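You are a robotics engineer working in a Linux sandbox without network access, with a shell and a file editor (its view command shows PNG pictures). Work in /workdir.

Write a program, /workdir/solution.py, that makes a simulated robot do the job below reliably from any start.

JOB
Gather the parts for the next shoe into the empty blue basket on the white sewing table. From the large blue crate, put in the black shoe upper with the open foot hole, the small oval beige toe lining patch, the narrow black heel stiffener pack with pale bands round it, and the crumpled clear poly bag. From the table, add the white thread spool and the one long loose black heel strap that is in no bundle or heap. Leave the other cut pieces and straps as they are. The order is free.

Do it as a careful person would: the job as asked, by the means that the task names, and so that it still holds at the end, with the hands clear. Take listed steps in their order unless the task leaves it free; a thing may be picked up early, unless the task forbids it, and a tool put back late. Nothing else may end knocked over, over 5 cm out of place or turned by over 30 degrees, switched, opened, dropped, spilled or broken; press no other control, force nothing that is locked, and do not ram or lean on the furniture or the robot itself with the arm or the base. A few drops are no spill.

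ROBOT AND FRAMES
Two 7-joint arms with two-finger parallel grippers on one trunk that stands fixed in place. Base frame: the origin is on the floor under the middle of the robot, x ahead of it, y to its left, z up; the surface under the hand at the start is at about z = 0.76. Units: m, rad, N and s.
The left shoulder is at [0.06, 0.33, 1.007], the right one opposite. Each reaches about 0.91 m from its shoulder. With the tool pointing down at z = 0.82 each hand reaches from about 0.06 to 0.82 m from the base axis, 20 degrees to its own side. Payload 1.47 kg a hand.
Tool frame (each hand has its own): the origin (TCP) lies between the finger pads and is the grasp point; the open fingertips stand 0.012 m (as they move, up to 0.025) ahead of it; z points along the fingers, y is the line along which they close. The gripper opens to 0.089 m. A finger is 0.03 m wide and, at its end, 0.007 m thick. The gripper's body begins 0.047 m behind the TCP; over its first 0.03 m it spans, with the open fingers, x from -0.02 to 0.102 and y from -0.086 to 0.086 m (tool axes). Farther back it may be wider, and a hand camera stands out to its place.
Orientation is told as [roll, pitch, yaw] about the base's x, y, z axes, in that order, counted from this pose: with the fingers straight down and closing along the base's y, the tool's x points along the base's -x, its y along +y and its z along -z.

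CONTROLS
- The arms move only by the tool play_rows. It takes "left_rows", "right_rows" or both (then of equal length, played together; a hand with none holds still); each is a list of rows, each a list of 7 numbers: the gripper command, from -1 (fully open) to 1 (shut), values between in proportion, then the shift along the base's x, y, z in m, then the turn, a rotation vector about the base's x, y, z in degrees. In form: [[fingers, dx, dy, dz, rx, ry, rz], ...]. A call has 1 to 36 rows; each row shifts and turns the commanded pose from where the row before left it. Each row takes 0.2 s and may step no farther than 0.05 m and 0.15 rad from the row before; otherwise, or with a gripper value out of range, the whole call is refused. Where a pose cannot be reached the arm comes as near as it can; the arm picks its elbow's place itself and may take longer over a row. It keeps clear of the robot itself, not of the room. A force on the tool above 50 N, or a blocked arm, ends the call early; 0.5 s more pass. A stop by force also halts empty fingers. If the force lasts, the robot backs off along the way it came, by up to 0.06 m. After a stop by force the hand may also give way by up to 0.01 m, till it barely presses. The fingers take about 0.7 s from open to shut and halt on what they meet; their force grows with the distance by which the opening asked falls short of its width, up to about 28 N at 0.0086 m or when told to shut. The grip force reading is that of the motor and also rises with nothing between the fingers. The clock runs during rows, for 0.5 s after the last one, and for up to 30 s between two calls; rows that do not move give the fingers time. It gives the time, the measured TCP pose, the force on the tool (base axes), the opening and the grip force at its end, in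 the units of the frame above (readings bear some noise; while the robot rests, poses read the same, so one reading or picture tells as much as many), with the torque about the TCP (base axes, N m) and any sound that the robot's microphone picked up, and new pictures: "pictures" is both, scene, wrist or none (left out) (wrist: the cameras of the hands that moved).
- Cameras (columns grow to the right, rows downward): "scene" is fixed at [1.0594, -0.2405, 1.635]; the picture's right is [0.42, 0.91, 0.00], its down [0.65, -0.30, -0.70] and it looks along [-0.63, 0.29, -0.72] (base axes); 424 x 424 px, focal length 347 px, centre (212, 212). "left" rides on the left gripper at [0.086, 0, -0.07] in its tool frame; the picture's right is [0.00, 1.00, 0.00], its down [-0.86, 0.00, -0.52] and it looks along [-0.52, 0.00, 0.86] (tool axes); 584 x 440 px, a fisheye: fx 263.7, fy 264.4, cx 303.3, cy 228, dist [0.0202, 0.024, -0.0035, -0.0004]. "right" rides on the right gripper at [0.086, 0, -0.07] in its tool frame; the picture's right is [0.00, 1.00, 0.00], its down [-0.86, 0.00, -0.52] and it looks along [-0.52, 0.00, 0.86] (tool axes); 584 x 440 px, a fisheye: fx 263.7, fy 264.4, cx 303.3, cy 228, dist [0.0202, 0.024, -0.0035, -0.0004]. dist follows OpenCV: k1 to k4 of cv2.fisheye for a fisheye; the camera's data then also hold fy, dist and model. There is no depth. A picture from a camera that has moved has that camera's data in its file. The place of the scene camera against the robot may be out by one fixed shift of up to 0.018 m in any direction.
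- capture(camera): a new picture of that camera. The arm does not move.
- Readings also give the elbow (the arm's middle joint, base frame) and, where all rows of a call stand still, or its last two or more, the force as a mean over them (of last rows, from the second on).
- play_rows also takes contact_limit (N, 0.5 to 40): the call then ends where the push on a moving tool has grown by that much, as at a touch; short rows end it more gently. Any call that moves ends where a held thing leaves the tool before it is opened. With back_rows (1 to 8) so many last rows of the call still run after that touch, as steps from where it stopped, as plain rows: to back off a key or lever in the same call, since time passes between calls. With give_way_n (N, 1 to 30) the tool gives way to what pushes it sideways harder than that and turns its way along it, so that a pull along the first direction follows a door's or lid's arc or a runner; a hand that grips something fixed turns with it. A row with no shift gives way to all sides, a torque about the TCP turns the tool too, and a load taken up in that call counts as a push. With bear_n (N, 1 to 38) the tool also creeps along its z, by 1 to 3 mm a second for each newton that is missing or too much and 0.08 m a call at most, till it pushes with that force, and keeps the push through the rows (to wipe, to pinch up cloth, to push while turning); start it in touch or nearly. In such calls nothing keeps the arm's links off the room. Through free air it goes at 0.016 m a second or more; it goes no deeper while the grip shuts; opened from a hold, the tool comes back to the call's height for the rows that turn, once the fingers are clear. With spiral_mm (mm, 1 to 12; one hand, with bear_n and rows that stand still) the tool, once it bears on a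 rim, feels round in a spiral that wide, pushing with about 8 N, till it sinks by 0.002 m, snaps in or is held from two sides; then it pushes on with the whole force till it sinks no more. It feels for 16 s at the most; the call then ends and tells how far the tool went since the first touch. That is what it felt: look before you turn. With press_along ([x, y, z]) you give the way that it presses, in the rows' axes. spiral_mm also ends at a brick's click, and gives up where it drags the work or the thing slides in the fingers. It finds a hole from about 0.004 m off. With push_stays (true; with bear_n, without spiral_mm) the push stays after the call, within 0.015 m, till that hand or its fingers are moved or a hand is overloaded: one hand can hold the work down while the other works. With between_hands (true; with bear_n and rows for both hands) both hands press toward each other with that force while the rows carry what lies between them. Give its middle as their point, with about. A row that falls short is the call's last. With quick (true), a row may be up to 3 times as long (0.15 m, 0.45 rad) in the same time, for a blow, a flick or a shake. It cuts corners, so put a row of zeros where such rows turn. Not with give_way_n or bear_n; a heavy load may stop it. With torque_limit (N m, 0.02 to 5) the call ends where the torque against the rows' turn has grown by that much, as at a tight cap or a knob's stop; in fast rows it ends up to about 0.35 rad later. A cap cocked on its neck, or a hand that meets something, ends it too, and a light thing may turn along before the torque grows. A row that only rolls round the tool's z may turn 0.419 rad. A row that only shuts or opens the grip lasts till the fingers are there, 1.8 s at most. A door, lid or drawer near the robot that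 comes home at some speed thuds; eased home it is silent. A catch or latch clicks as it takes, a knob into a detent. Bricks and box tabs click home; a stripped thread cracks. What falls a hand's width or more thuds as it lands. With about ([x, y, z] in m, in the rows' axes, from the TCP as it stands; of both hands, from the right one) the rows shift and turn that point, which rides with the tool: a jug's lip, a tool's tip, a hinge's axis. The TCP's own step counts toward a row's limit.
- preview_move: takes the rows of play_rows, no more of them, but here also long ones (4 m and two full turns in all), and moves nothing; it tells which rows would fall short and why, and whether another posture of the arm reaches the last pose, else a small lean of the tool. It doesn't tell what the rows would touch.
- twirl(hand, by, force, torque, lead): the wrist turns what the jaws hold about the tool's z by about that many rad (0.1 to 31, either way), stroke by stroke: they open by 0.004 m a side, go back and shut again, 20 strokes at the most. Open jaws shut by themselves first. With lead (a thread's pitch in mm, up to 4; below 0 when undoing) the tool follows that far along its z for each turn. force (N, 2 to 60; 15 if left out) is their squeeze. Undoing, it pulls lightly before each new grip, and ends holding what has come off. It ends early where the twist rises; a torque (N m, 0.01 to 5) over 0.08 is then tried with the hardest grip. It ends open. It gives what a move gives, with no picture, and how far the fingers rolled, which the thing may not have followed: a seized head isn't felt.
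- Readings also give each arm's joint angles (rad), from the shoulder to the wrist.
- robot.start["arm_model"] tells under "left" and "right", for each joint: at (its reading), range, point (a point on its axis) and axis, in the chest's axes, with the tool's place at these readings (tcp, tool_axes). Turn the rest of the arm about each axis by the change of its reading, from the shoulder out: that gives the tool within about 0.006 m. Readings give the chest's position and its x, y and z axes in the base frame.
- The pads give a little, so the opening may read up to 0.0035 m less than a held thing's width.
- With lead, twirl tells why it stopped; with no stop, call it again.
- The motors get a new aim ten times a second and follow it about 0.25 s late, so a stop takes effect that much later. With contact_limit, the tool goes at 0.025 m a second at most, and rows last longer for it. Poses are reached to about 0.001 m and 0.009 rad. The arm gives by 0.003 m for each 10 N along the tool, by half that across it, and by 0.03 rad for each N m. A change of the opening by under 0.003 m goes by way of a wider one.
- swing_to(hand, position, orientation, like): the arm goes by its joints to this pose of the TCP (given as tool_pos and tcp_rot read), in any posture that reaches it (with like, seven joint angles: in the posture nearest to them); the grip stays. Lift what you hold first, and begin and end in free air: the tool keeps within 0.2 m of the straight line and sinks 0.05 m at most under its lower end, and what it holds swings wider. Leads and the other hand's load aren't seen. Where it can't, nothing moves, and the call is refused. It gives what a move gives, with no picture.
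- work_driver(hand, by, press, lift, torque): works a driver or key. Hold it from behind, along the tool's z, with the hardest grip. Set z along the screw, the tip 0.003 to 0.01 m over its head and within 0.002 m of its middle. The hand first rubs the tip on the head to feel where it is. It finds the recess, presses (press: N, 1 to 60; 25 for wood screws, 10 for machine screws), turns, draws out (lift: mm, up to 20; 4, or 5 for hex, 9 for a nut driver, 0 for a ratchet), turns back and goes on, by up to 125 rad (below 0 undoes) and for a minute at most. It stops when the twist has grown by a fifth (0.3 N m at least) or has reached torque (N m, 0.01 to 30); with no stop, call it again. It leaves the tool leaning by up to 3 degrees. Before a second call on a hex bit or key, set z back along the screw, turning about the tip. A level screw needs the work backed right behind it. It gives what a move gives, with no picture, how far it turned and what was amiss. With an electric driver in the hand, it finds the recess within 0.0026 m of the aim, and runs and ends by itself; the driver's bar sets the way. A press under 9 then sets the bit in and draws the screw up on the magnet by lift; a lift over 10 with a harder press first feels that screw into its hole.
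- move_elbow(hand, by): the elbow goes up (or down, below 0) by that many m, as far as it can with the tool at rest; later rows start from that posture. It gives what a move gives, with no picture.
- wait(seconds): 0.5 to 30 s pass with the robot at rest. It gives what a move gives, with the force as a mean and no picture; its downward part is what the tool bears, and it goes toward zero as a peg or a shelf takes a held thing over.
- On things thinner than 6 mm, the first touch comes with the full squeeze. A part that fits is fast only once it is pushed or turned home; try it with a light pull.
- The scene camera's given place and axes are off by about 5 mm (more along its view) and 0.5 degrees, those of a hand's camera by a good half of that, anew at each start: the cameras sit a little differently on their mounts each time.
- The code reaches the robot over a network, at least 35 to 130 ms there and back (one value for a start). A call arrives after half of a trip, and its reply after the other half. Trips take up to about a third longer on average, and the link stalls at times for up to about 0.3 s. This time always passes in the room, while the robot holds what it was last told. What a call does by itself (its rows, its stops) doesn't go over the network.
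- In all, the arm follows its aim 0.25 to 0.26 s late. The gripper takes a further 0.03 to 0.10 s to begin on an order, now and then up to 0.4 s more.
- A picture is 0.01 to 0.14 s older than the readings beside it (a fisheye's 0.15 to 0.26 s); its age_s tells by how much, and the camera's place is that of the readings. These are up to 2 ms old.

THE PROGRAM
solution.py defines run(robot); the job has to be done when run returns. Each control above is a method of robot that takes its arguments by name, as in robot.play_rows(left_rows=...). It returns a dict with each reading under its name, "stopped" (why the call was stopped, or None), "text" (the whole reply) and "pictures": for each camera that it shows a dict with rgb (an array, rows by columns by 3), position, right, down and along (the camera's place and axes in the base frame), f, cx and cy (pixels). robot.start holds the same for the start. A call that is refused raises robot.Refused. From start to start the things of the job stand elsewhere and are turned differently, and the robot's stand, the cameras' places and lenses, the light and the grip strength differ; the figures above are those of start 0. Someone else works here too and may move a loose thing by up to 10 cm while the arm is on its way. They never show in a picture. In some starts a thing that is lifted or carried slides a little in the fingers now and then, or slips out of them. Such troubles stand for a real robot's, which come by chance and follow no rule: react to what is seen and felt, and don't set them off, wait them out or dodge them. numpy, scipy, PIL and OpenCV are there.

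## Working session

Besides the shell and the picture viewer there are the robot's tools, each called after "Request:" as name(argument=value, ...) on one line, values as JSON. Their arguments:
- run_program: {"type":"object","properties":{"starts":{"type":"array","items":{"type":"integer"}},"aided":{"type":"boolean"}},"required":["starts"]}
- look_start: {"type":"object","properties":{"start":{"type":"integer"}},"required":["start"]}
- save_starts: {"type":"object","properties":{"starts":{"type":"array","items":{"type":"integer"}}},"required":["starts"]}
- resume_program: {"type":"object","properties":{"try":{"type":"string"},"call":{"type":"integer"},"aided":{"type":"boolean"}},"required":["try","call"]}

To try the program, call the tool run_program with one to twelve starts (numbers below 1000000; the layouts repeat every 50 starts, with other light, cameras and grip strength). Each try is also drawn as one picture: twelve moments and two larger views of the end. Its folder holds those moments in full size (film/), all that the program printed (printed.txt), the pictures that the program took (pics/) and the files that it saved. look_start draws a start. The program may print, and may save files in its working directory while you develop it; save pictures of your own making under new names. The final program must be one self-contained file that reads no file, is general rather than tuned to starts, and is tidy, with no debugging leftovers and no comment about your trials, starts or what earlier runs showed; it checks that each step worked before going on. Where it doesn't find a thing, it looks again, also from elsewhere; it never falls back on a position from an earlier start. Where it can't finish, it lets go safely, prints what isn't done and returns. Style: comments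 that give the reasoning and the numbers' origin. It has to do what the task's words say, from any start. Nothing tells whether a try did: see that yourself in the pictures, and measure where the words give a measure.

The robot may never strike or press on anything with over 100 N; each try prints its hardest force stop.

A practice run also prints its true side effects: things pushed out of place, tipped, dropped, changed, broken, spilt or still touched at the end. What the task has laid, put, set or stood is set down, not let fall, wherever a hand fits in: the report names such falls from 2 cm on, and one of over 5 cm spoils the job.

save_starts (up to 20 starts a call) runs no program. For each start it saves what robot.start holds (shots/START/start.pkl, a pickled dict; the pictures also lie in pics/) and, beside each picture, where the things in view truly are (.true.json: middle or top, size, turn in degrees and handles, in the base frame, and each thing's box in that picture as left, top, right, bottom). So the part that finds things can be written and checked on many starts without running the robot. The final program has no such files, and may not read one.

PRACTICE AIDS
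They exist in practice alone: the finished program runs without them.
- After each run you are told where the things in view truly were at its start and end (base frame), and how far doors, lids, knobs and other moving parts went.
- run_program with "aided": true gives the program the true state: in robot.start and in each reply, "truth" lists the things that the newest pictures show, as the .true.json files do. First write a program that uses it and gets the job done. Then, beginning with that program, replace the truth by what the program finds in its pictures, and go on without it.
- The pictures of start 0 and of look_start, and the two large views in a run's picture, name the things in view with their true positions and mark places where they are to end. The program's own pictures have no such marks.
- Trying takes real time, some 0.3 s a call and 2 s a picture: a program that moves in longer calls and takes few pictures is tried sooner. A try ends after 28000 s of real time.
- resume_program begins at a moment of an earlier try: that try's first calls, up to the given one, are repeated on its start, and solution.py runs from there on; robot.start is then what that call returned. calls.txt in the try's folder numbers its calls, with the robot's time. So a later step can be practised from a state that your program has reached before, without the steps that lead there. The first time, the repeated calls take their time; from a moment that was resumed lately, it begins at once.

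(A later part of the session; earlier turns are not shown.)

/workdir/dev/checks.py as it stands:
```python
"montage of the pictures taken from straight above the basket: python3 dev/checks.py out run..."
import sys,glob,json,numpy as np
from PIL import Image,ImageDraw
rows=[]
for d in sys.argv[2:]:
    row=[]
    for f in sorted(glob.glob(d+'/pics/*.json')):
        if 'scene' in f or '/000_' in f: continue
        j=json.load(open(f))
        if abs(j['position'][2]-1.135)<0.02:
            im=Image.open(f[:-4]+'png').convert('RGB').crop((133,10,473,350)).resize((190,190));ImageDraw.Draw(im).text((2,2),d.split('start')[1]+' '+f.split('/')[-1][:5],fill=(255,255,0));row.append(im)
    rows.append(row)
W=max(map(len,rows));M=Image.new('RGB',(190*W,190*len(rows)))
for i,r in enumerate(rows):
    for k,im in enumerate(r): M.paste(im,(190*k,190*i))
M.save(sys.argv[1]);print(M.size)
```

Request:
run_program(starts=[630,631,632,633,634,635,636,637,638,639])

```text
start 630: the program ran to its end; ended at 314 s after 153 calls; force stops 0; side effects: none; picture: runs/056_start630/film.png
truly, at the start (base frame, m): shoe upper middle [0.536, 0.453, 0.674]; blue basket middle [0.335, -0.115, 0.813], turned -76.0 degrees; toe lining patch middle [0.648, 0.244, 0.719]; black heel stiffener pack middle [0.679, 0.247, 0.689], turned -90.0 degrees; empty poly bag middle [0.78, 0.33, 0.676]; white thread spool middle [0.592, 0.063, 0.786], turned 153.0 degrees; long loose heel strap middle [0.616, -0.004, 0.761]
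truly, at the end (base frame, m): shoe upper middle [0.37, -0.085, 0.78]; blue basket middle [0.335, -0.115, 0.813], turned -76.0 degrees; toe lining patch middle [0.376, -0.111, 0.77]; black heel stiffener pack middle [0.28, -0.084, 0.794], turned -170.0 degrees; empty poly bag middle [0.364, -0.081, 0.809]; white thread spool middle [0.328, -0.228, 0.79], turned -108.0 degrees; long loose heel strap middle [0.364, -0.042, 0.767]; pre-tension knob middle [0.654, -0.427, 1.115], turned to 0.0 degrees (shut -60.0, open 60.0); cut quarter piece middle [0.71, 0.49, 0.662]; cut quarter piece middle [0.715, 0.48, 0.66]; cut quarter piece middle [0.675, 0.5, 0.661]; presser lifter middle [0.633, -0.458, 1.034], turned to -0.0 degrees (shut 0.0, open 60.0); thread tension knob middle [0.651, -0.428, 1.062], turned to 0.0 degrees (shut -60.0, open 60.0); red basket middle [0.988, 0.374, 0.829], turned -27.0 degrees; cut quarter piece middle [0.69, 0.54, 0.664]; cut quarter piece middle [0.71, 0.55, 0.661]
truly, parts that move: pre-tension knob turns from -60 (shut) to 60 (open) degrees: 0 at the start, 0 to 0 on the way, 0 at the end; presser lifter turns from 0 (shut) to 60 (open) degrees: -0 at the start, -0 to -0 on the way, -0 at the end; thread tension knob turns from -60 (shut) to 60 (open) degrees: 0 at the start, 0 to 0 on the way, 0 at the end; stitch length dial turns from -60 (shut) to 60 (open) degrees: 0 at the start, 0 to 0 on the way, 0 at the end; eye guard turns from 0 (shut) to 80 (open) degrees: 0 at the start, 0 to 0 on the way, 0 at the end; green sew key slides from 0 (shut) to 2 (open) mm: -0 at the start, -0 to -0 on the way, -0 at the end; presser roller turns from 0 (shut) to 360 (open) degrees: 0 at the start, 0 to 0 on the way, 0 at the end; presser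 bar slides from 0 (shut) to 13 (open) mm: -0 at the start, -0 to -0 on the way, -0 at the end
All six parts are in the basket.

start 631: the program ran to its end; ended at 332 s after 156 calls; force stops 0; side effects: none; picture: runs/056_start631/film.png
truly, at the start (base frame, m): shoe upper middle [0.536, 0.403, 0.674]; blue basket middle [0.37, -0.276, 0.813], turned -6.0 degrees; toe lining patch middle [0.648, 0.194, 0.719]; black heel stiffener pack middle [0.679, 0.197, 0.689], turned -90.0 degrees; empty poly bag middle [0.78, 0.28, 0.676]; white thread spool middle [0.713, 0.02, 0.786], turned -96.0 degrees; long loose heel strap middle [0.616, -0.054, 0.761]
truly, at the end (base frame, m): shoe upper middle [0.379, -0.327, 0.779]; blue basket middle [0.37, -0.276, 0.813], turned -6.0 degrees; toe lining patch middle [0.377, -0.334, 0.769]; black heel stiffener pack middle [0.339, -0.234, 0.795], turned -96.0 degrees; empty poly bag middle [0.344, -0.311, 0.803]; white thread spool middle [0.476, -0.248, 0.79], turned -96.0 degrees; cut quarter piece middle [0.71, 0.44, 0.662]; cut quarter piece middle [0.715, 0.43, 0.66]; cut quarter piece middle [0.675, 0.45, 0.661]; red basket middle [0.988, 0.324, 0.829], turned -27.0 degrees; cut quarter piece middle [0.69, 0.49, 0.664]; cut quarter piece middle [0.71, 0.5, 0.661]; black insole board pack middle [0.626, 0.4, 0.617], turned -90.0 degrees; cut quarter piece middle [0.68, 0.52, 0.66]; sole-shaped cloth blank middle [0.975, 0.339, 0.768]; cut quarter piece middle [0.7, 0.53, 0.662]
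truly, parts that move: stitch length dial turns from -60 (shut) to 60 (open) degrees: 0 at the start, 0 to 0 on the way, 0 at the end; pre-tension knob turns from -60 (shut) to 60 (open) degrees: 0 at the start, 0 to 0 on the way, 0 at the end; presser lifter turns from 0 (shut) to 60 (open) degrees: -0 at the start, -0 to -0 on the way, -0 at the end; thread tension knob turns from -60 (shut) to 60 (open) degrees: 0 at the start, 0 to 0 on the way, 0 at the end; eye guard turns from 0 (shut) to 80 (open) degrees: 0 at the start, 0 to 0 on the way, 0 at the end; presser roller turns from 0 (shut) to 360 (open) degrees: 0 at the start, 0 to 0 on the way, 0 at the end; presser bar slides from 0 (shut) to 13 (open) mm: -0 at the start, -0 to -0 on the way, -0 at the end; bobbin slide plate slides from 0 (shut) to 31 (open) mm: 0 at the start, 0 to 0 on the way, 0 at the end
All six parts are in the basket.

start 632: the program ran to its end; ended at 366 s after 187 calls; force stops 0; side effects: none; picture: runs/056_start632/film.png
truly, at the start (base frame, m): shoe upper middle [0.536, 0.503, 0.674]; blue basket middle [0.369, -0.148, 0.813], turned 53.0 degrees; toe lining patch middle [0.648, 0.294, 0.719]; black heel stiffener pack middle [0.679, 0.297, 0.689], turned -90.0 degrees; empty poly bag middle [0.78, 0.38, 0.676]; white thread spool middle [0.711, 0.111, 0.786], turned 136.0 degrees; long loose heel strap middle [0.616, 0.046, 0.761]; eye guard middle [0.673, -0.313, 0.988], turned to 0.0 degrees (shut 0.0, open 80.0); pink-lined heel strap middle [0.732, -0.019, 0.778]; pink-lined heel strap middle [0.732, -0.001, 0.773]; pink-lined heel strap middle [0.735, -0.003, 0.776]; pink-lined heel strap middle [0.735, -0.016, 0.773]; pink-lined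 heel strap middle [0.742, -0.031, 0.778]; banded heel strap middle [0.733, -0.001, 0.767]; banded heel strap middle [0.72, -0.093, 0.773]; banded heel strap middle [0.743, -0.015, 0.776]
truly, at the end (base frame, m): shoe upper middle [0.415, -0.156, 0.776]; blue basket middle [0.369, -0.149, 0.813], turned 53.0 degrees; toe lining patch middle [0.384, -0.169, 0.765]; black heel stiffener pack middle [0.364, -0.1, 0.795], turned 144.0 degrees; empty poly bag middle [0.422, -0.151, 0.818]; white thread spool middle [0.285, -0.209, 0.79], turned 78.0 degrees; long loose heel strap middle [0.46, -0.154, 0.768]; cut quarter piece middle [0.71, 0.54, 0.662]; cut quarter piece middle [0.715, 0.53, 0.66]; cut quarter piece middle [0.675, 0.55, 0.661]; stitch length dial middle [0.66, -0.52, 1.112], turned to 0.0 degrees (shut -60.0, open 60.0); pre-tension knob middle [0.654, -0.377, 1.115], turned to 0.0 degrees (shut -60.0, open 60.0); presser lifter middle [0.633, -0.408, 1.034], turned to -0.0 degrees (shut 0.0, open 60.0); red basket middle [0.989, 0.424, 0.829], turned -27.0 degrees; cut quarter piece middle [0.69, 0.59, 0.664]; thread tension knob middle [0.651, -0.378, 1.062], turned to 0.0 degrees (shut -60.0, open 60.0)
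truly, parts that move: eye guard turns from 0 (shut) to 80 (open) degrees: 0 at the start, 0 to 0 on the way, 0 at the end; thread tension knob turns from -60 (shut) to 60 (open) degrees: 0 at the start, 0 to 0 on the way, 0 at the end; pre-tension knob turns from -60 (shut) to 60 (open) degrees: 0 at the start, 0 to 0 on the way, 0 at the end; presser lifter turns from 0 (shut) to 60 (open) degrees: -0 at the start, -0 to -0 on the way, -0 at the end; needle bar slides from 0 (shut) to 32 (open) mm: 0 at the start, 0 to 0 on the way, 0 at the end; speed dial turns from -60 (shut) to 60 (open) degrees: -60 at the start, -60 to -60 on the way, -60 at the end; presser roller turns from 0 (shut) to 360 (open) degrees: 0 at the start, 0 to 0 on the way, 0 at the end; presser bar slides from 0 (shut) to 13 (open) mm: -0 at the start, -0 to -0 on the way, -0 at the end
white thread spool: the fingers are empty
black heel stiffener pack: stopped in row 5 (left hand): the held thing left the tool; the commanded pose is now the measured one
All six parts are in the basket.

start 633: the program ran to its end; ended at 321 s after 159 calls; force stops 0; side effects: none; picture: runs/056_start633/film.png
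truly, at the start (base frame, m): shoe upper middle [0.536, 0.453, 0.674]; blue basket middle [0.367, -0.269, 0.813], turned 123.0 degrees; toe lining patch middle [0.648, 0.244, 0.719]; black heel stiffener pack middle [0.679, 0.247, 0.689], turned -90.0 degrees; empty poly bag middle [0.78, 0.33, 0.676]; white thread spool middle [0.563, 0.044, 0.786], turned -175.0 degrees; long loose heel strap middle [0.616, -0.004, 0.761]
truly, at the end (base frame, m): shoe upper middle [0.332, -0.304, 0.781]; blue basket middle [0.367, -0.269, 0.813], turned 123.0 degrees; toe lining patch middle [0.329, -0.3, 0.77]; black heel stiffener pack middle [0.384, -0.218, 0.794], turned -146.0 degrees; empty poly bag middle [0.338, -0.274, 0.817]; white thread spool middle [0.448, -0.329, 0.79], turned -175.0 degrees; cut quarter piece middle [0.71, 0.49, 0.662]; cut quarter piece middle [0.715, 0.48, 0.66]; cut quarter piece middle [0.675, 0.5, 0.661]; cut quarter piece middle [0.69, 0.54, 0.664]; red basket middle [0.988, 0.374, 0.829], turned -27.0 degrees; cut quarter piece middle [0.71, 0.55, 0.661]; black insole board pack middle [0.626, 0.45, 0.617], turned -90.0 degrees; cut quarter piece middle [0.68, 0.57, 0.66]; sole-shaped cloth blank middle [0.975, 0.389, 0.768]; cut quarter piece middle [0.7, 0.58, 0.662]
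truly, parts that move: stitch length dial turns from -60 (shut) to 60 (open) degrees: 0 at the start, 0 to 0 on the way, 0 at the end; green sew key slides from 0 (shut) to 2 (open) mm: -0 at the start, -0 to -0 on the way, -0 at the end; counter reset key slides from 0 (shut) to 2 (open) mm: -0 at the start, -0 to -0 on the way, -0 at the end; presser lifter turns from 0 (shut) to 60 (open) degrees: -0 at the start, -0 to -0 on the way, -0 at the end; yellow lamp key slides from 0 (shut) to 2 (open) mm: -0 at the start, -0 to -0 on the way, -0 at the end; eye guard turns from 0 (shut) to 80 (open) degrees: 0 at the start, 0 to 0 on the way, 0 at the end; thread tension knob turns from -60 (shut) to 60 (open) degrees: 0 at the start, 0 to 0 on the way, 0 at the end; needle bar slides from 0 (shut) to 32 (open) mm: 0 at the start, 0 to 0 on the way, 0 at the end
All six parts are in the basket.

start 634: the program ran to its end; ended at 307 s after 154 calls; force stops 0; side effects: none; picture: runs/056_start634/film.png
truly, at the start (base frame, m): shoe upper middle [0.536, 0.453, 0.674]; blue basket middle [0.333, -0.232, 0.813], turned -97.0 degrees; toe lining patch middle [0.648, 0.244, 0.719]; black heel stiffener pack middle [0.679, 0.247, 0.689], turned -90.0 degrees; empty poly bag middle [0.78, 0.33, 0.676]; white thread spool middle [0.586, -0.057, 0.786], turned 107.0 degrees; long loose heel strap middle [0.616, -0.004, 0.761]; eye guard middle [0.673, -0.363, 0.988], turned to 0.0 degrees (shut 0.0, open 80.0)
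truly, at the end (base frame, m): shoe upper middle [0.379, -0.214, 0.777]; blue basket middle [0.333, -0.232, 0.813], turned -97.0 degrees; toe lining patch middle [0.371, -0.243, 0.769]; black heel stiffener pack middle [0.301, -0.191, 0.795], turned -7.0 degrees; empty poly bag middle [0.37, -0.201, 0.8]; white thread spool middle [0.288, -0.334, 0.79], turned -173.0 degrees; long loose heel strap middle [0.386, -0.175, 0.767]; cut quarter piece middle [0.71, 0.49, 0.662]; cut quarter piece middle [0.715, 0.48, 0.66]; cut quarter piece middle [0.675, 0.5, 0.661]; red basket middle [0.988, 0.374, 0.829], turned -27.0 degrees; cut quarter piece middle [0.69, 0.54, 0.664]; cut quarter piece middle [0.71, 0.55, 0.661]; black insole board pack middle [0.626, 0.45, 0.617], turned -90.0 degrees; cut quarter piece middle [0.68, 0.57, 0.66]; sole-shaped cloth blank middle [0.975, 0.389, 0.768]
truly, parts that move: eye guard turns from 0 (shut) to 80 (open) degrees: 0 at the start, 0 to 0 on the way, 0 at the end; pre-tension knob turns from -60 (shut) to 60 (open) degrees: 0 at the start, 0 to 0 on the way, 0 at the end; presser lifter turns from 0 (shut) to 60 (open) degrees: -0 at the start, -0 to -0 on the way, -0 at the end; thread tension knob turns from -60 (shut) to 60 (open) degrees: 0 at the start, 0 to 0 on the way, 0 at the end; speed dial turns from -60 (shut) to 60 (open) degrees: -60 at the start, -60 to -60 on the way, -60 at the end; needle bar slides from 0 (shut) to 32 (open) mm: 0 at the start, 0 to 0 on the way, 0 at the end; presser roller turns from 0 (shut) to 360 (open) degrees: 0 at the start, 0 to 0 on the way, 0 at the end; bobbin slide plate slides from 0 (shut) to 31 (open) mm: 0 at the start, 0 to 0 on the way, 0 at the end
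All six parts are in the basket.

start 635: the program ran to its end; ended at 304 s after 153 calls; force stops 0; side effects: none; picture: runs/056_start635/film.png
truly, at the start (base frame, m): shoe upper middle [0.536, 0.453, 0.674]; blue basket middle [0.398, -0.144, 0.813], turned 115.0 degrees; toe lining patch middle [0.648, 0.244, 0.719]; black heel stiffener pack middle [0.679, 0.247, 0.689], turned -90.0 degrees; empty poly bag middle [0.78, 0.33, 0.676]; white thread spool middle [0.703, 0.043, 0.786], turned 125.0 degrees; long loose heel strap middle [0.616, -0.004, 0.761]; eye guard middle [0.673, -0.363, 0.988], turned to 0.0 degrees (shut 0.0, open 80.0); pink-lined heel strap middle [0.732, -0.069, 0.778]; pink-lined heel strap middle [0.732, -0.051, 0.773]; pink-lined heel strap middle [0.735, -0.053, 0.776]; needle bar middle [0.722, -0.362, 1.016], slid to 0.0 (shut 0.0, open 0.032); pink-lined heel strap middle [0.735, -0.066, 0.773]; banded heel strap middle [0.733, -0.051, 0.767]; pink-lined heel strap middle [0.742, -0.081, 0.778]; banded heel strap middle [0.743, -0.065, 0.776]
truly, at the end (base frame, m): shoe upper middle [0.429, -0.109, 0.775]; blue basket middle [0.398, -0.144, 0.813], turned 115.0 degrees; toe lining patch middle [0.45, -0.14, 0.771]; black heel stiffener pack middle [0.346, -0.129, 0.795], turned -160.0 degrees; empty poly bag middle [0.404, -0.102, 0.796]; white thread spool middle [0.411, -0.253, 0.79], turned 144.0 degrees; long loose heel strap middle [0.431, -0.079, 0.768]; pre-tension knob middle [0.654, -0.427, 1.115], turned to 0.0 degrees (shut -60.0, open 60.0); presser lifter middle [0.633, -0.458, 1.034], turned to -0.0 degrees (shut 0.0, open 60.0); cut quarter piece middle [0.71, 0.49, 0.662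]; cut quarter piece middle [0.715, 0.48, 0.66]; cut quarter piece middle [0.675, 0.5, 0.661]; thread tension knob middle [0.651, -0.428, 1.062], turned to 0.0 degrees (shut -60.0, open 60.0); cut quarter piece middle [0.69, 0.54, 0.664]; red basket middle [0.988, 0.374, 0.829], turned -27.0 degrees; cut quarter piece middle [0.71, 0.55, 0.661]
truly, parts that move: eye guard turns from 0 (shut) to 80 (open) degrees: 0 at the start, 0 to 0 on the way, 0 at the end; needle bar slides from 0 (shut) to 32 (open) mm: 0 at the start, 0 to 0 on the way, 0 at the end; thread tension knob turns from -60 (shut) to 60 (open) degrees: 0 at the start, 0 to 0 on the way, 0 at the end; pre-tension knob turns from -60 (shut) to 60 (open) degrees: 0 at the start, 0 to 0 on the way, 0 at the end; presser lifter turns from 0 (shut) to 60 (open) degrees: -0 at the start, -0 to -0 on the way, -0 at the end; speed dial turns from -60 (shut) to 60 (open) degrees: -60 at the start, -60 to -60 on the way, -60 at the end; presser roller turns from 0 (shut) to 360 (open) degrees: 0 at the start, 0 to 0 on the way, 0 at the end; bobbin slide plate slides from 0 (shut) to 31 (open) mm: 0 at the start, 0 to 0 on the way, 0 at the end
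All six parts are in the basket.

start 636: the program ran to its end; ended at 332 s after 159 calls; force stops 0; side effects: none; picture: runs/056_start636/film.png
truly, at the start (base frame, m): shoe upper middle [0.536, 0.403, 0.674]; blue basket middle [0.374, -0.256, 0.813], turned -157.0 degrees; toe lining patch middle [0.648, 0.194, 0.719]; black heel stiffener pack middle [0.679, 0.197, 0.689], turned -90.0 degrees; empty poly bag middle [0.78, 0.28, 0.676]; white thread spool middle [0.576, 0.037, 0.786], turned 150.0 degrees; long loose heel strap middle [0.616, -0.054, 0.761]
truly, at the end (base frame, m): shoe upper middle [0.4, -0.294, 0.777]; blue basket middle [0.374, -0.256, 0.813], turned -157.0 degrees; toe lining patch middle [0.388, -0.264, 0.767]; black heel stiffener pack middle [0.32, -0.241, 0.795], turned -66.0 degrees; empty poly bag middle [0.372, -0.294, 0.824]; white thread spool middle [0.458, -0.183, 0.79], turned 50.0 degrees; long loose heel strap middle [0.369, -0.346, 0.768]; cut quarter piece middle [0.71, 0.44, 0.662]; cut quarter piece middle [0.715, 0.43, 0.66]; cut quarter piece middle [0.675, 0.45, 0.661]; cut quarter piece middle [0.69, 0.49, 0.664]; red basket middle [0.993, 0.321, 0.829], turned -27.0 degrees; cut quarter piece middle [0.71, 0.5, 0.661]; black insole board pack middle [0.626, 0.4, 0.617], turned -90.0 degrees; cut quarter piece middle [0.68, 0.52, 0.66]; cut quarter piece middle [0.7, 0.53, 0.662]
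truly, parts that move: stitch length dial turns from -60 (shut) to 60 (open) degrees: 0 at the start, 0 to 0 on the way, 0 at the end; pre-tension knob turns from -60 (shut) to 60 (open) degrees: 0 at the start, 0 to 0 on the way, 0 at the end; presser lifter turns from 0 (shut) to 60 (open) degrees: -0 at the start, -0 to -0 on the way, -0 at the end; thread tension knob turns from -60 (shut) to 60 (open) degrees: 0 at the start, 0 to 0 on the way, 0 at the end; green sew key slides from 0 (shut) to 2 (open) mm: -0 at the start, -0 to -0 on the way, -0 at the end; eye guard turns from 0 (shut) to 80 (open) degrees: 0 at the start, 0 to 0 on the way, 0 at the end; needle bar slides from 0 (shut) to 32 (open) mm: 0 at the start, 0 to 0 on the way, 0 at the end; presser roller turns from 0 (shut) to 360 (open) degrees: 0 at the start, 0 to 0 on the way, 0 at the end
All six parts are in the basket.

start 637: the program ran to its end; ended at 327 s after 158 calls; force stops 0; side effects: none; picture: runs/056_start637/film.png
truly, at the start (base frame, m): shoe upper middle [0.536, 0.453, 0.674]; blue basket middle [0.372, -0.263, 0.813], turned 18.0 degrees; toe lining patch middle [0.648, 0.244, 0.719]; black heel stiffener pack middle [0.679, 0.247, 0.689], turned -90.0 degrees; empty poly bag middle [0.78, 0.33, 0.676]; white thread spool middle [0.533, -0.023, 0.788], turned 69.0 degrees; long loose heel strap middle [0.617, -0.002, 0.761]; eye guard middle [0.673, -0.363, 0.988], turned to 0.0 degrees (shut 0.0, open 80.0)
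truly, at the end (base frame, m): shoe upper middle [0.397, -0.289, 0.775]; blue basket middle [0.372, -0.263, 0.813], turned 18.0 degrees; black heel stiffener pack middle [0.326, -0.236, 0.795], turned -71.0 degrees; empty poly bag middle [0.369, -0.29, 0.793]; white thread spool middle [0.46, -0.199, 0.79], turned -92.0 degrees; cut quarter piece middle [0.71, 0.49, 0.662]; cut quarter piece middle [0.715, 0.48, 0.66]; cut quarter piece middle [0.675, 0.5, 0.661]; red basket middle [0.988, 0.374, 0.829], turned -27.0 degrees; cut quarter piece middle [0.69, 0.54, 0.664]; cut quarter piece middle [0.71, 0.55, 0.661]; black insole board pack middle [0.626, 0.45, 0.617], turned -90.0 degrees; cut quarter piece middle [0.68, 0.57, 0.66]; sole-shaped cloth blank middle [0.975, 0.389, 0.768]; cut quarter piece middle [0.7, 0.58, 0.662]; stitch length dial middle [0.66, -0.57, 1.112], turned to 0.0 degrees (shut -60.0, open 60.0)
truly, parts that move: eye guard turns from 0 (shut) to 80 (open) degrees: 0 at the start, 0 to 0 on the way, 0 at the end; stitch length dial turns from -60 (shut) to 60 (open) degrees: 0 at the start, 0 to 0 on the way, 0 at the end; green sew key slides from 0 (shut) to 2 (open) mm: -0 at the start, -0 to -0 on the way, -0 at the end; counter reset key slides from 0 (shut) to 2 (open) mm: -0 at the start, -0 to -0 on the way, -0 at the end; presser lifter turns from 0 (shut) to 60 (open) degrees: -0 at the start, -0 to -0 on the way, -0 at the end; pre-tension knob turns from -60 (shut) to 60 (open) degrees: 0 at the start, 0 to 0 on the way, 0 at the end; yellow lamp key slides from 0 (shut) to 2 (open) mm: -0 at the start, -0 to -0 on the way, -0 at the end; thread tension knob turns from -60 (shut) to 60 (open) degrees: 0 at the start, 0 to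 0 on the way, 0 at the end
All six parts are in the basket.

start 638: the program ran to its end; ended at 327 s after 155 calls; force stops 0; side effects: none; picture: runs/056_start638/film.png
truly, at the start (base frame, m): shoe upper middle [0.536, 0.503, 0.674]; blue basket middle [0.371, -0.195, 0.813], turned -19.0 degrees; toe lining patch middle [0.648, 0.294, 0.719]; black heel stiffener pack middle [0.679, 0.297, 0.689], turned -90.0 degrees; empty poly bag middle [0.78, 0.38, 0.676]; white thread spool middle [0.538, 0.088, 0.786], turned -45.0 degrees; long loose heel strap middle [0.616, 0.046, 0.761]
truly, at the end (base frame, m): shoe upper middle [0.358, -0.246, 0.779]; blue basket middle [0.371, -0.195, 0.813], turned -19.0 degrees; toe lining patch middle [0.358, -0.245, 0.769]; black heel stiffener pack middle [0.358, -0.15, 0.795], turned -108.0 degrees; empty poly bag middle [0.337, -0.218, 0.815]; white thread spool middle [0.481, -0.197, 0.79], turned 175.0 degrees; cut quarter piece middle [0.71, 0.54, 0.662]; cut quarter piece middle [0.715, 0.53, 0.66]; cut quarter piece middle [0.675, 0.55, 0.661]; stitch length dial middle [0.66, -0.52, 1.112], turned to 0.0 degrees (shut -60.0, open 60.0); red basket middle [0.989, 0.424, 0.829], turned -27.0 degrees; cut quarter piece middle [0.69, 0.59, 0.664]; cut quarter piece middle [0.71, 0.6, 0.661]; pre-tension knob middle [0.654, -0.377, 1.115], turned to 0.0 degrees (shut -60.0, open 60.0); black insole board pack middle [0.626, 0.5, 0.617], turned -90.0 degrees; presser lifter middle [0.633, -0.408, 1.034], turned to -0.0 degrees (shut 0.0, open 60.0)
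truly, parts that move: stitch length dial turns from -60 (shut) to 60 (open) degrees: 0 at the start, 0 to 0 on the way, 0 at the end; presser lifter turns from 0 (shut) to 60 (open) degrees: -0 at the start, -0 to -0 on the way, -0 at the end; green sew key slides from 0 (shut) to 2 (open) mm: -0 at the start, -0 to -0 on the way, -0 at the end; counter reset key slides from 0 (shut) to 2 (open) mm: -0 at the start, -0 to -0 on the way, -0 at the end; thread tension knob turns from -60 (shut) to 60 (open) degrees: 0 at the start, 0 to 0 on the way, 0 at the end; yellow lamp key slides from 0 (shut) to 2 (open) mm: -0 at the start, -0 to -0 on the way, -0 at the end; speed dial turns from -60 (shut) to 60 (open) degrees: -60 at the start, -60 to -60 on the way, -60 at the end; winder shaft turns from 0 (shut) to 360 (open) degrees: 0 at the start, 0 to 0 on the way, 0 at the end
All six parts are in the basket.

start 639: the program ran to its end; ended at 320 s after 159 calls; force stops 0; side effects: none; picture: runs/056_start639/film.png
truly, at the start (base frame, m): shoe upper middle [0.536, 0.403, 0.674]; blue basket middle [0.342, -0.296, 0.813], turned -79.0 degrees; toe lining patch middle [0.648, 0.194, 0.719]; black heel stiffener pack middle [0.679, 0.197, 0.689], turned -90.0 degrees; empty poly bag middle [0.78, 0.28, 0.676]; white thread spool middle [0.705, -0.014, 0.786], turned 162.0 degrees; long loose heel strap middle [0.616, -0.054, 0.761]
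truly, at the end (base frame, m): shoe upper middle [0.386, -0.267, 0.777]; blue basket middle [0.341, -0.29, 0.813], turned -79.0 degrees; toe lining patch middle [0.407, -0.311, 0.77]; black heel stiffener pack middle [0.3, -0.252, 0.795], turned -170.0 degrees; empty poly bag middle [0.386, -0.224, 0.824]; white thread spool middle [0.33, -0.394, 0.79], turned 103.0 degrees; long loose heel strap middle [0.382, -0.238, 0.769]; cut quarter piece middle [0.71, 0.44, 0.662]; cut quarter piece middle [0.715, 0.43, 0.66]; cut quarter piece middle [0.675, 0.45, 0.661]; red basket middle [0.988, 0.324, 0.829], turned -27.0 degrees; cut quarter piece middle [0.69, 0.49, 0.664]; cut quarter piece middle [0.71, 0.5, 0.661]; black insole board pack middle [0.626, 0.4, 0.617], turned -90.0 degrees; cut quarter piece middle [0.68, 0.52, 0.66]; sole-shaped cloth blank middle [0.975, 0.339, 0.768]
truly, parts that move: stitch length dial turns from -60 (shut) to 60 (open) degrees: 0 at the start, 0 to 0 on the way, 0 at the end; eye guard turns from 0 (shut) to 80 (open) degrees: 0 at the start, 0 to 0 on the way, 0 at the end; thread tension knob turns from -60 (shut) to 60 (open) degrees: 0 at the start, 0 to 0 on the way, 0 at the end; presser lifter turns from 0 (shut) to 60 (open) degrees: -0 at the start, -0 to -0 on the way, -0 at the end; pre-tension knob turns from -60 (shut) to 60 (open) degrees: 0 at the start, 0 to 0 on the way, 0 at the end; needle bar slides from 0 (shut) to 32 (open) mm: 0 at the start, 0 to 0 on the way, 0 at the end; presser roller turns from 0 (shut) to 360 (open) degrees: 0 at the start, 0 to 0 on the way, 0 at the end; presser bar slides from 0 (shut) to 13 (open) mm: -0 at the start, -0 to -0 on the way, -0 at the end
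All six parts are in the basket.
```

```bash
cd /workdir && python3 dev/checks.py /tmp/m.png runs/056_start63*; cat runs/056_start632/calls.txt | sed -n 1,70p | cut -c1-220
```

```text
(1710, 1900)
1 3.8 s swing_to
2 6.6 s swing_to
3 10.1 s swing_to
4 11.6 s swing_to
5 12.4 s play_rows
6 14.4 s swing_to
7 16.0 s swing_to
8 16.7 s play_rows
9 17.5 s play_rows
10 19.0 s swing_to
11 19.7 s play_rows
12 20.5 s play_rows
13 22.4 s swing_to
14 23.5 s play_rows
15 24.3 s play_rows
16 26.1 s play_rows
17 28.8 s play_rows
18 30.2 s play_rows
19 32.1 s play_rows
20 34.6 s play_rows
21 36.7 s swing_to
22 38.2 s swing_to
23 39.2 s play_rows
24 40.9 s swing_to
25 42.7 s swing_to
26 43.4 s play_rows
27 44.2 s play_rows
28 46.9 s swing_to
29 47.9 s play_rows
30 48.6 s play_rows
31 50.4 s play_rows
32 53.1 s play_rows
33 54.8 s play_rows
34 56.4 s play_rows
35 61.1 s play_rows
36 62.6 s play_rows
37 67.5 s play_rows
38 69.5 s play_rows
39 70.3 s play_rows
40 72.7 s play_rows
41 74.4 s play_rows
42 75.8 s play_rows
43 78.5 s swing_to
44 79.3 s play_rows
45 80.9 s swing_to
46 82.7 s swing_to
47 83.5 s play_rows
48 84.2 s play_rows
49 86.8 s swing_to
50 88.3 s play_rows
51 89.1 s play_rows
52 90.6 s play_rows
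53 92.2 s play_rows
54 94.7 s play_rows
55 96.3 s play_rows
56 101.9 s play_rows
57 102.7 s play_rows
58 110.5 s play_rows
59 111.9 s play_rows
60 113.8 s play_rows
61 114.6 s play_rows
62 115.5 s play_rows
63 117.2 s play_rows
64 118.9 s play_rows
65 120.3 s play_rows
66 124.0 s swing_to
67 124.8 s play_rows
68 126.9 s swing_to
69 128.4 s swing_to
70 129.2 s play_rows
```

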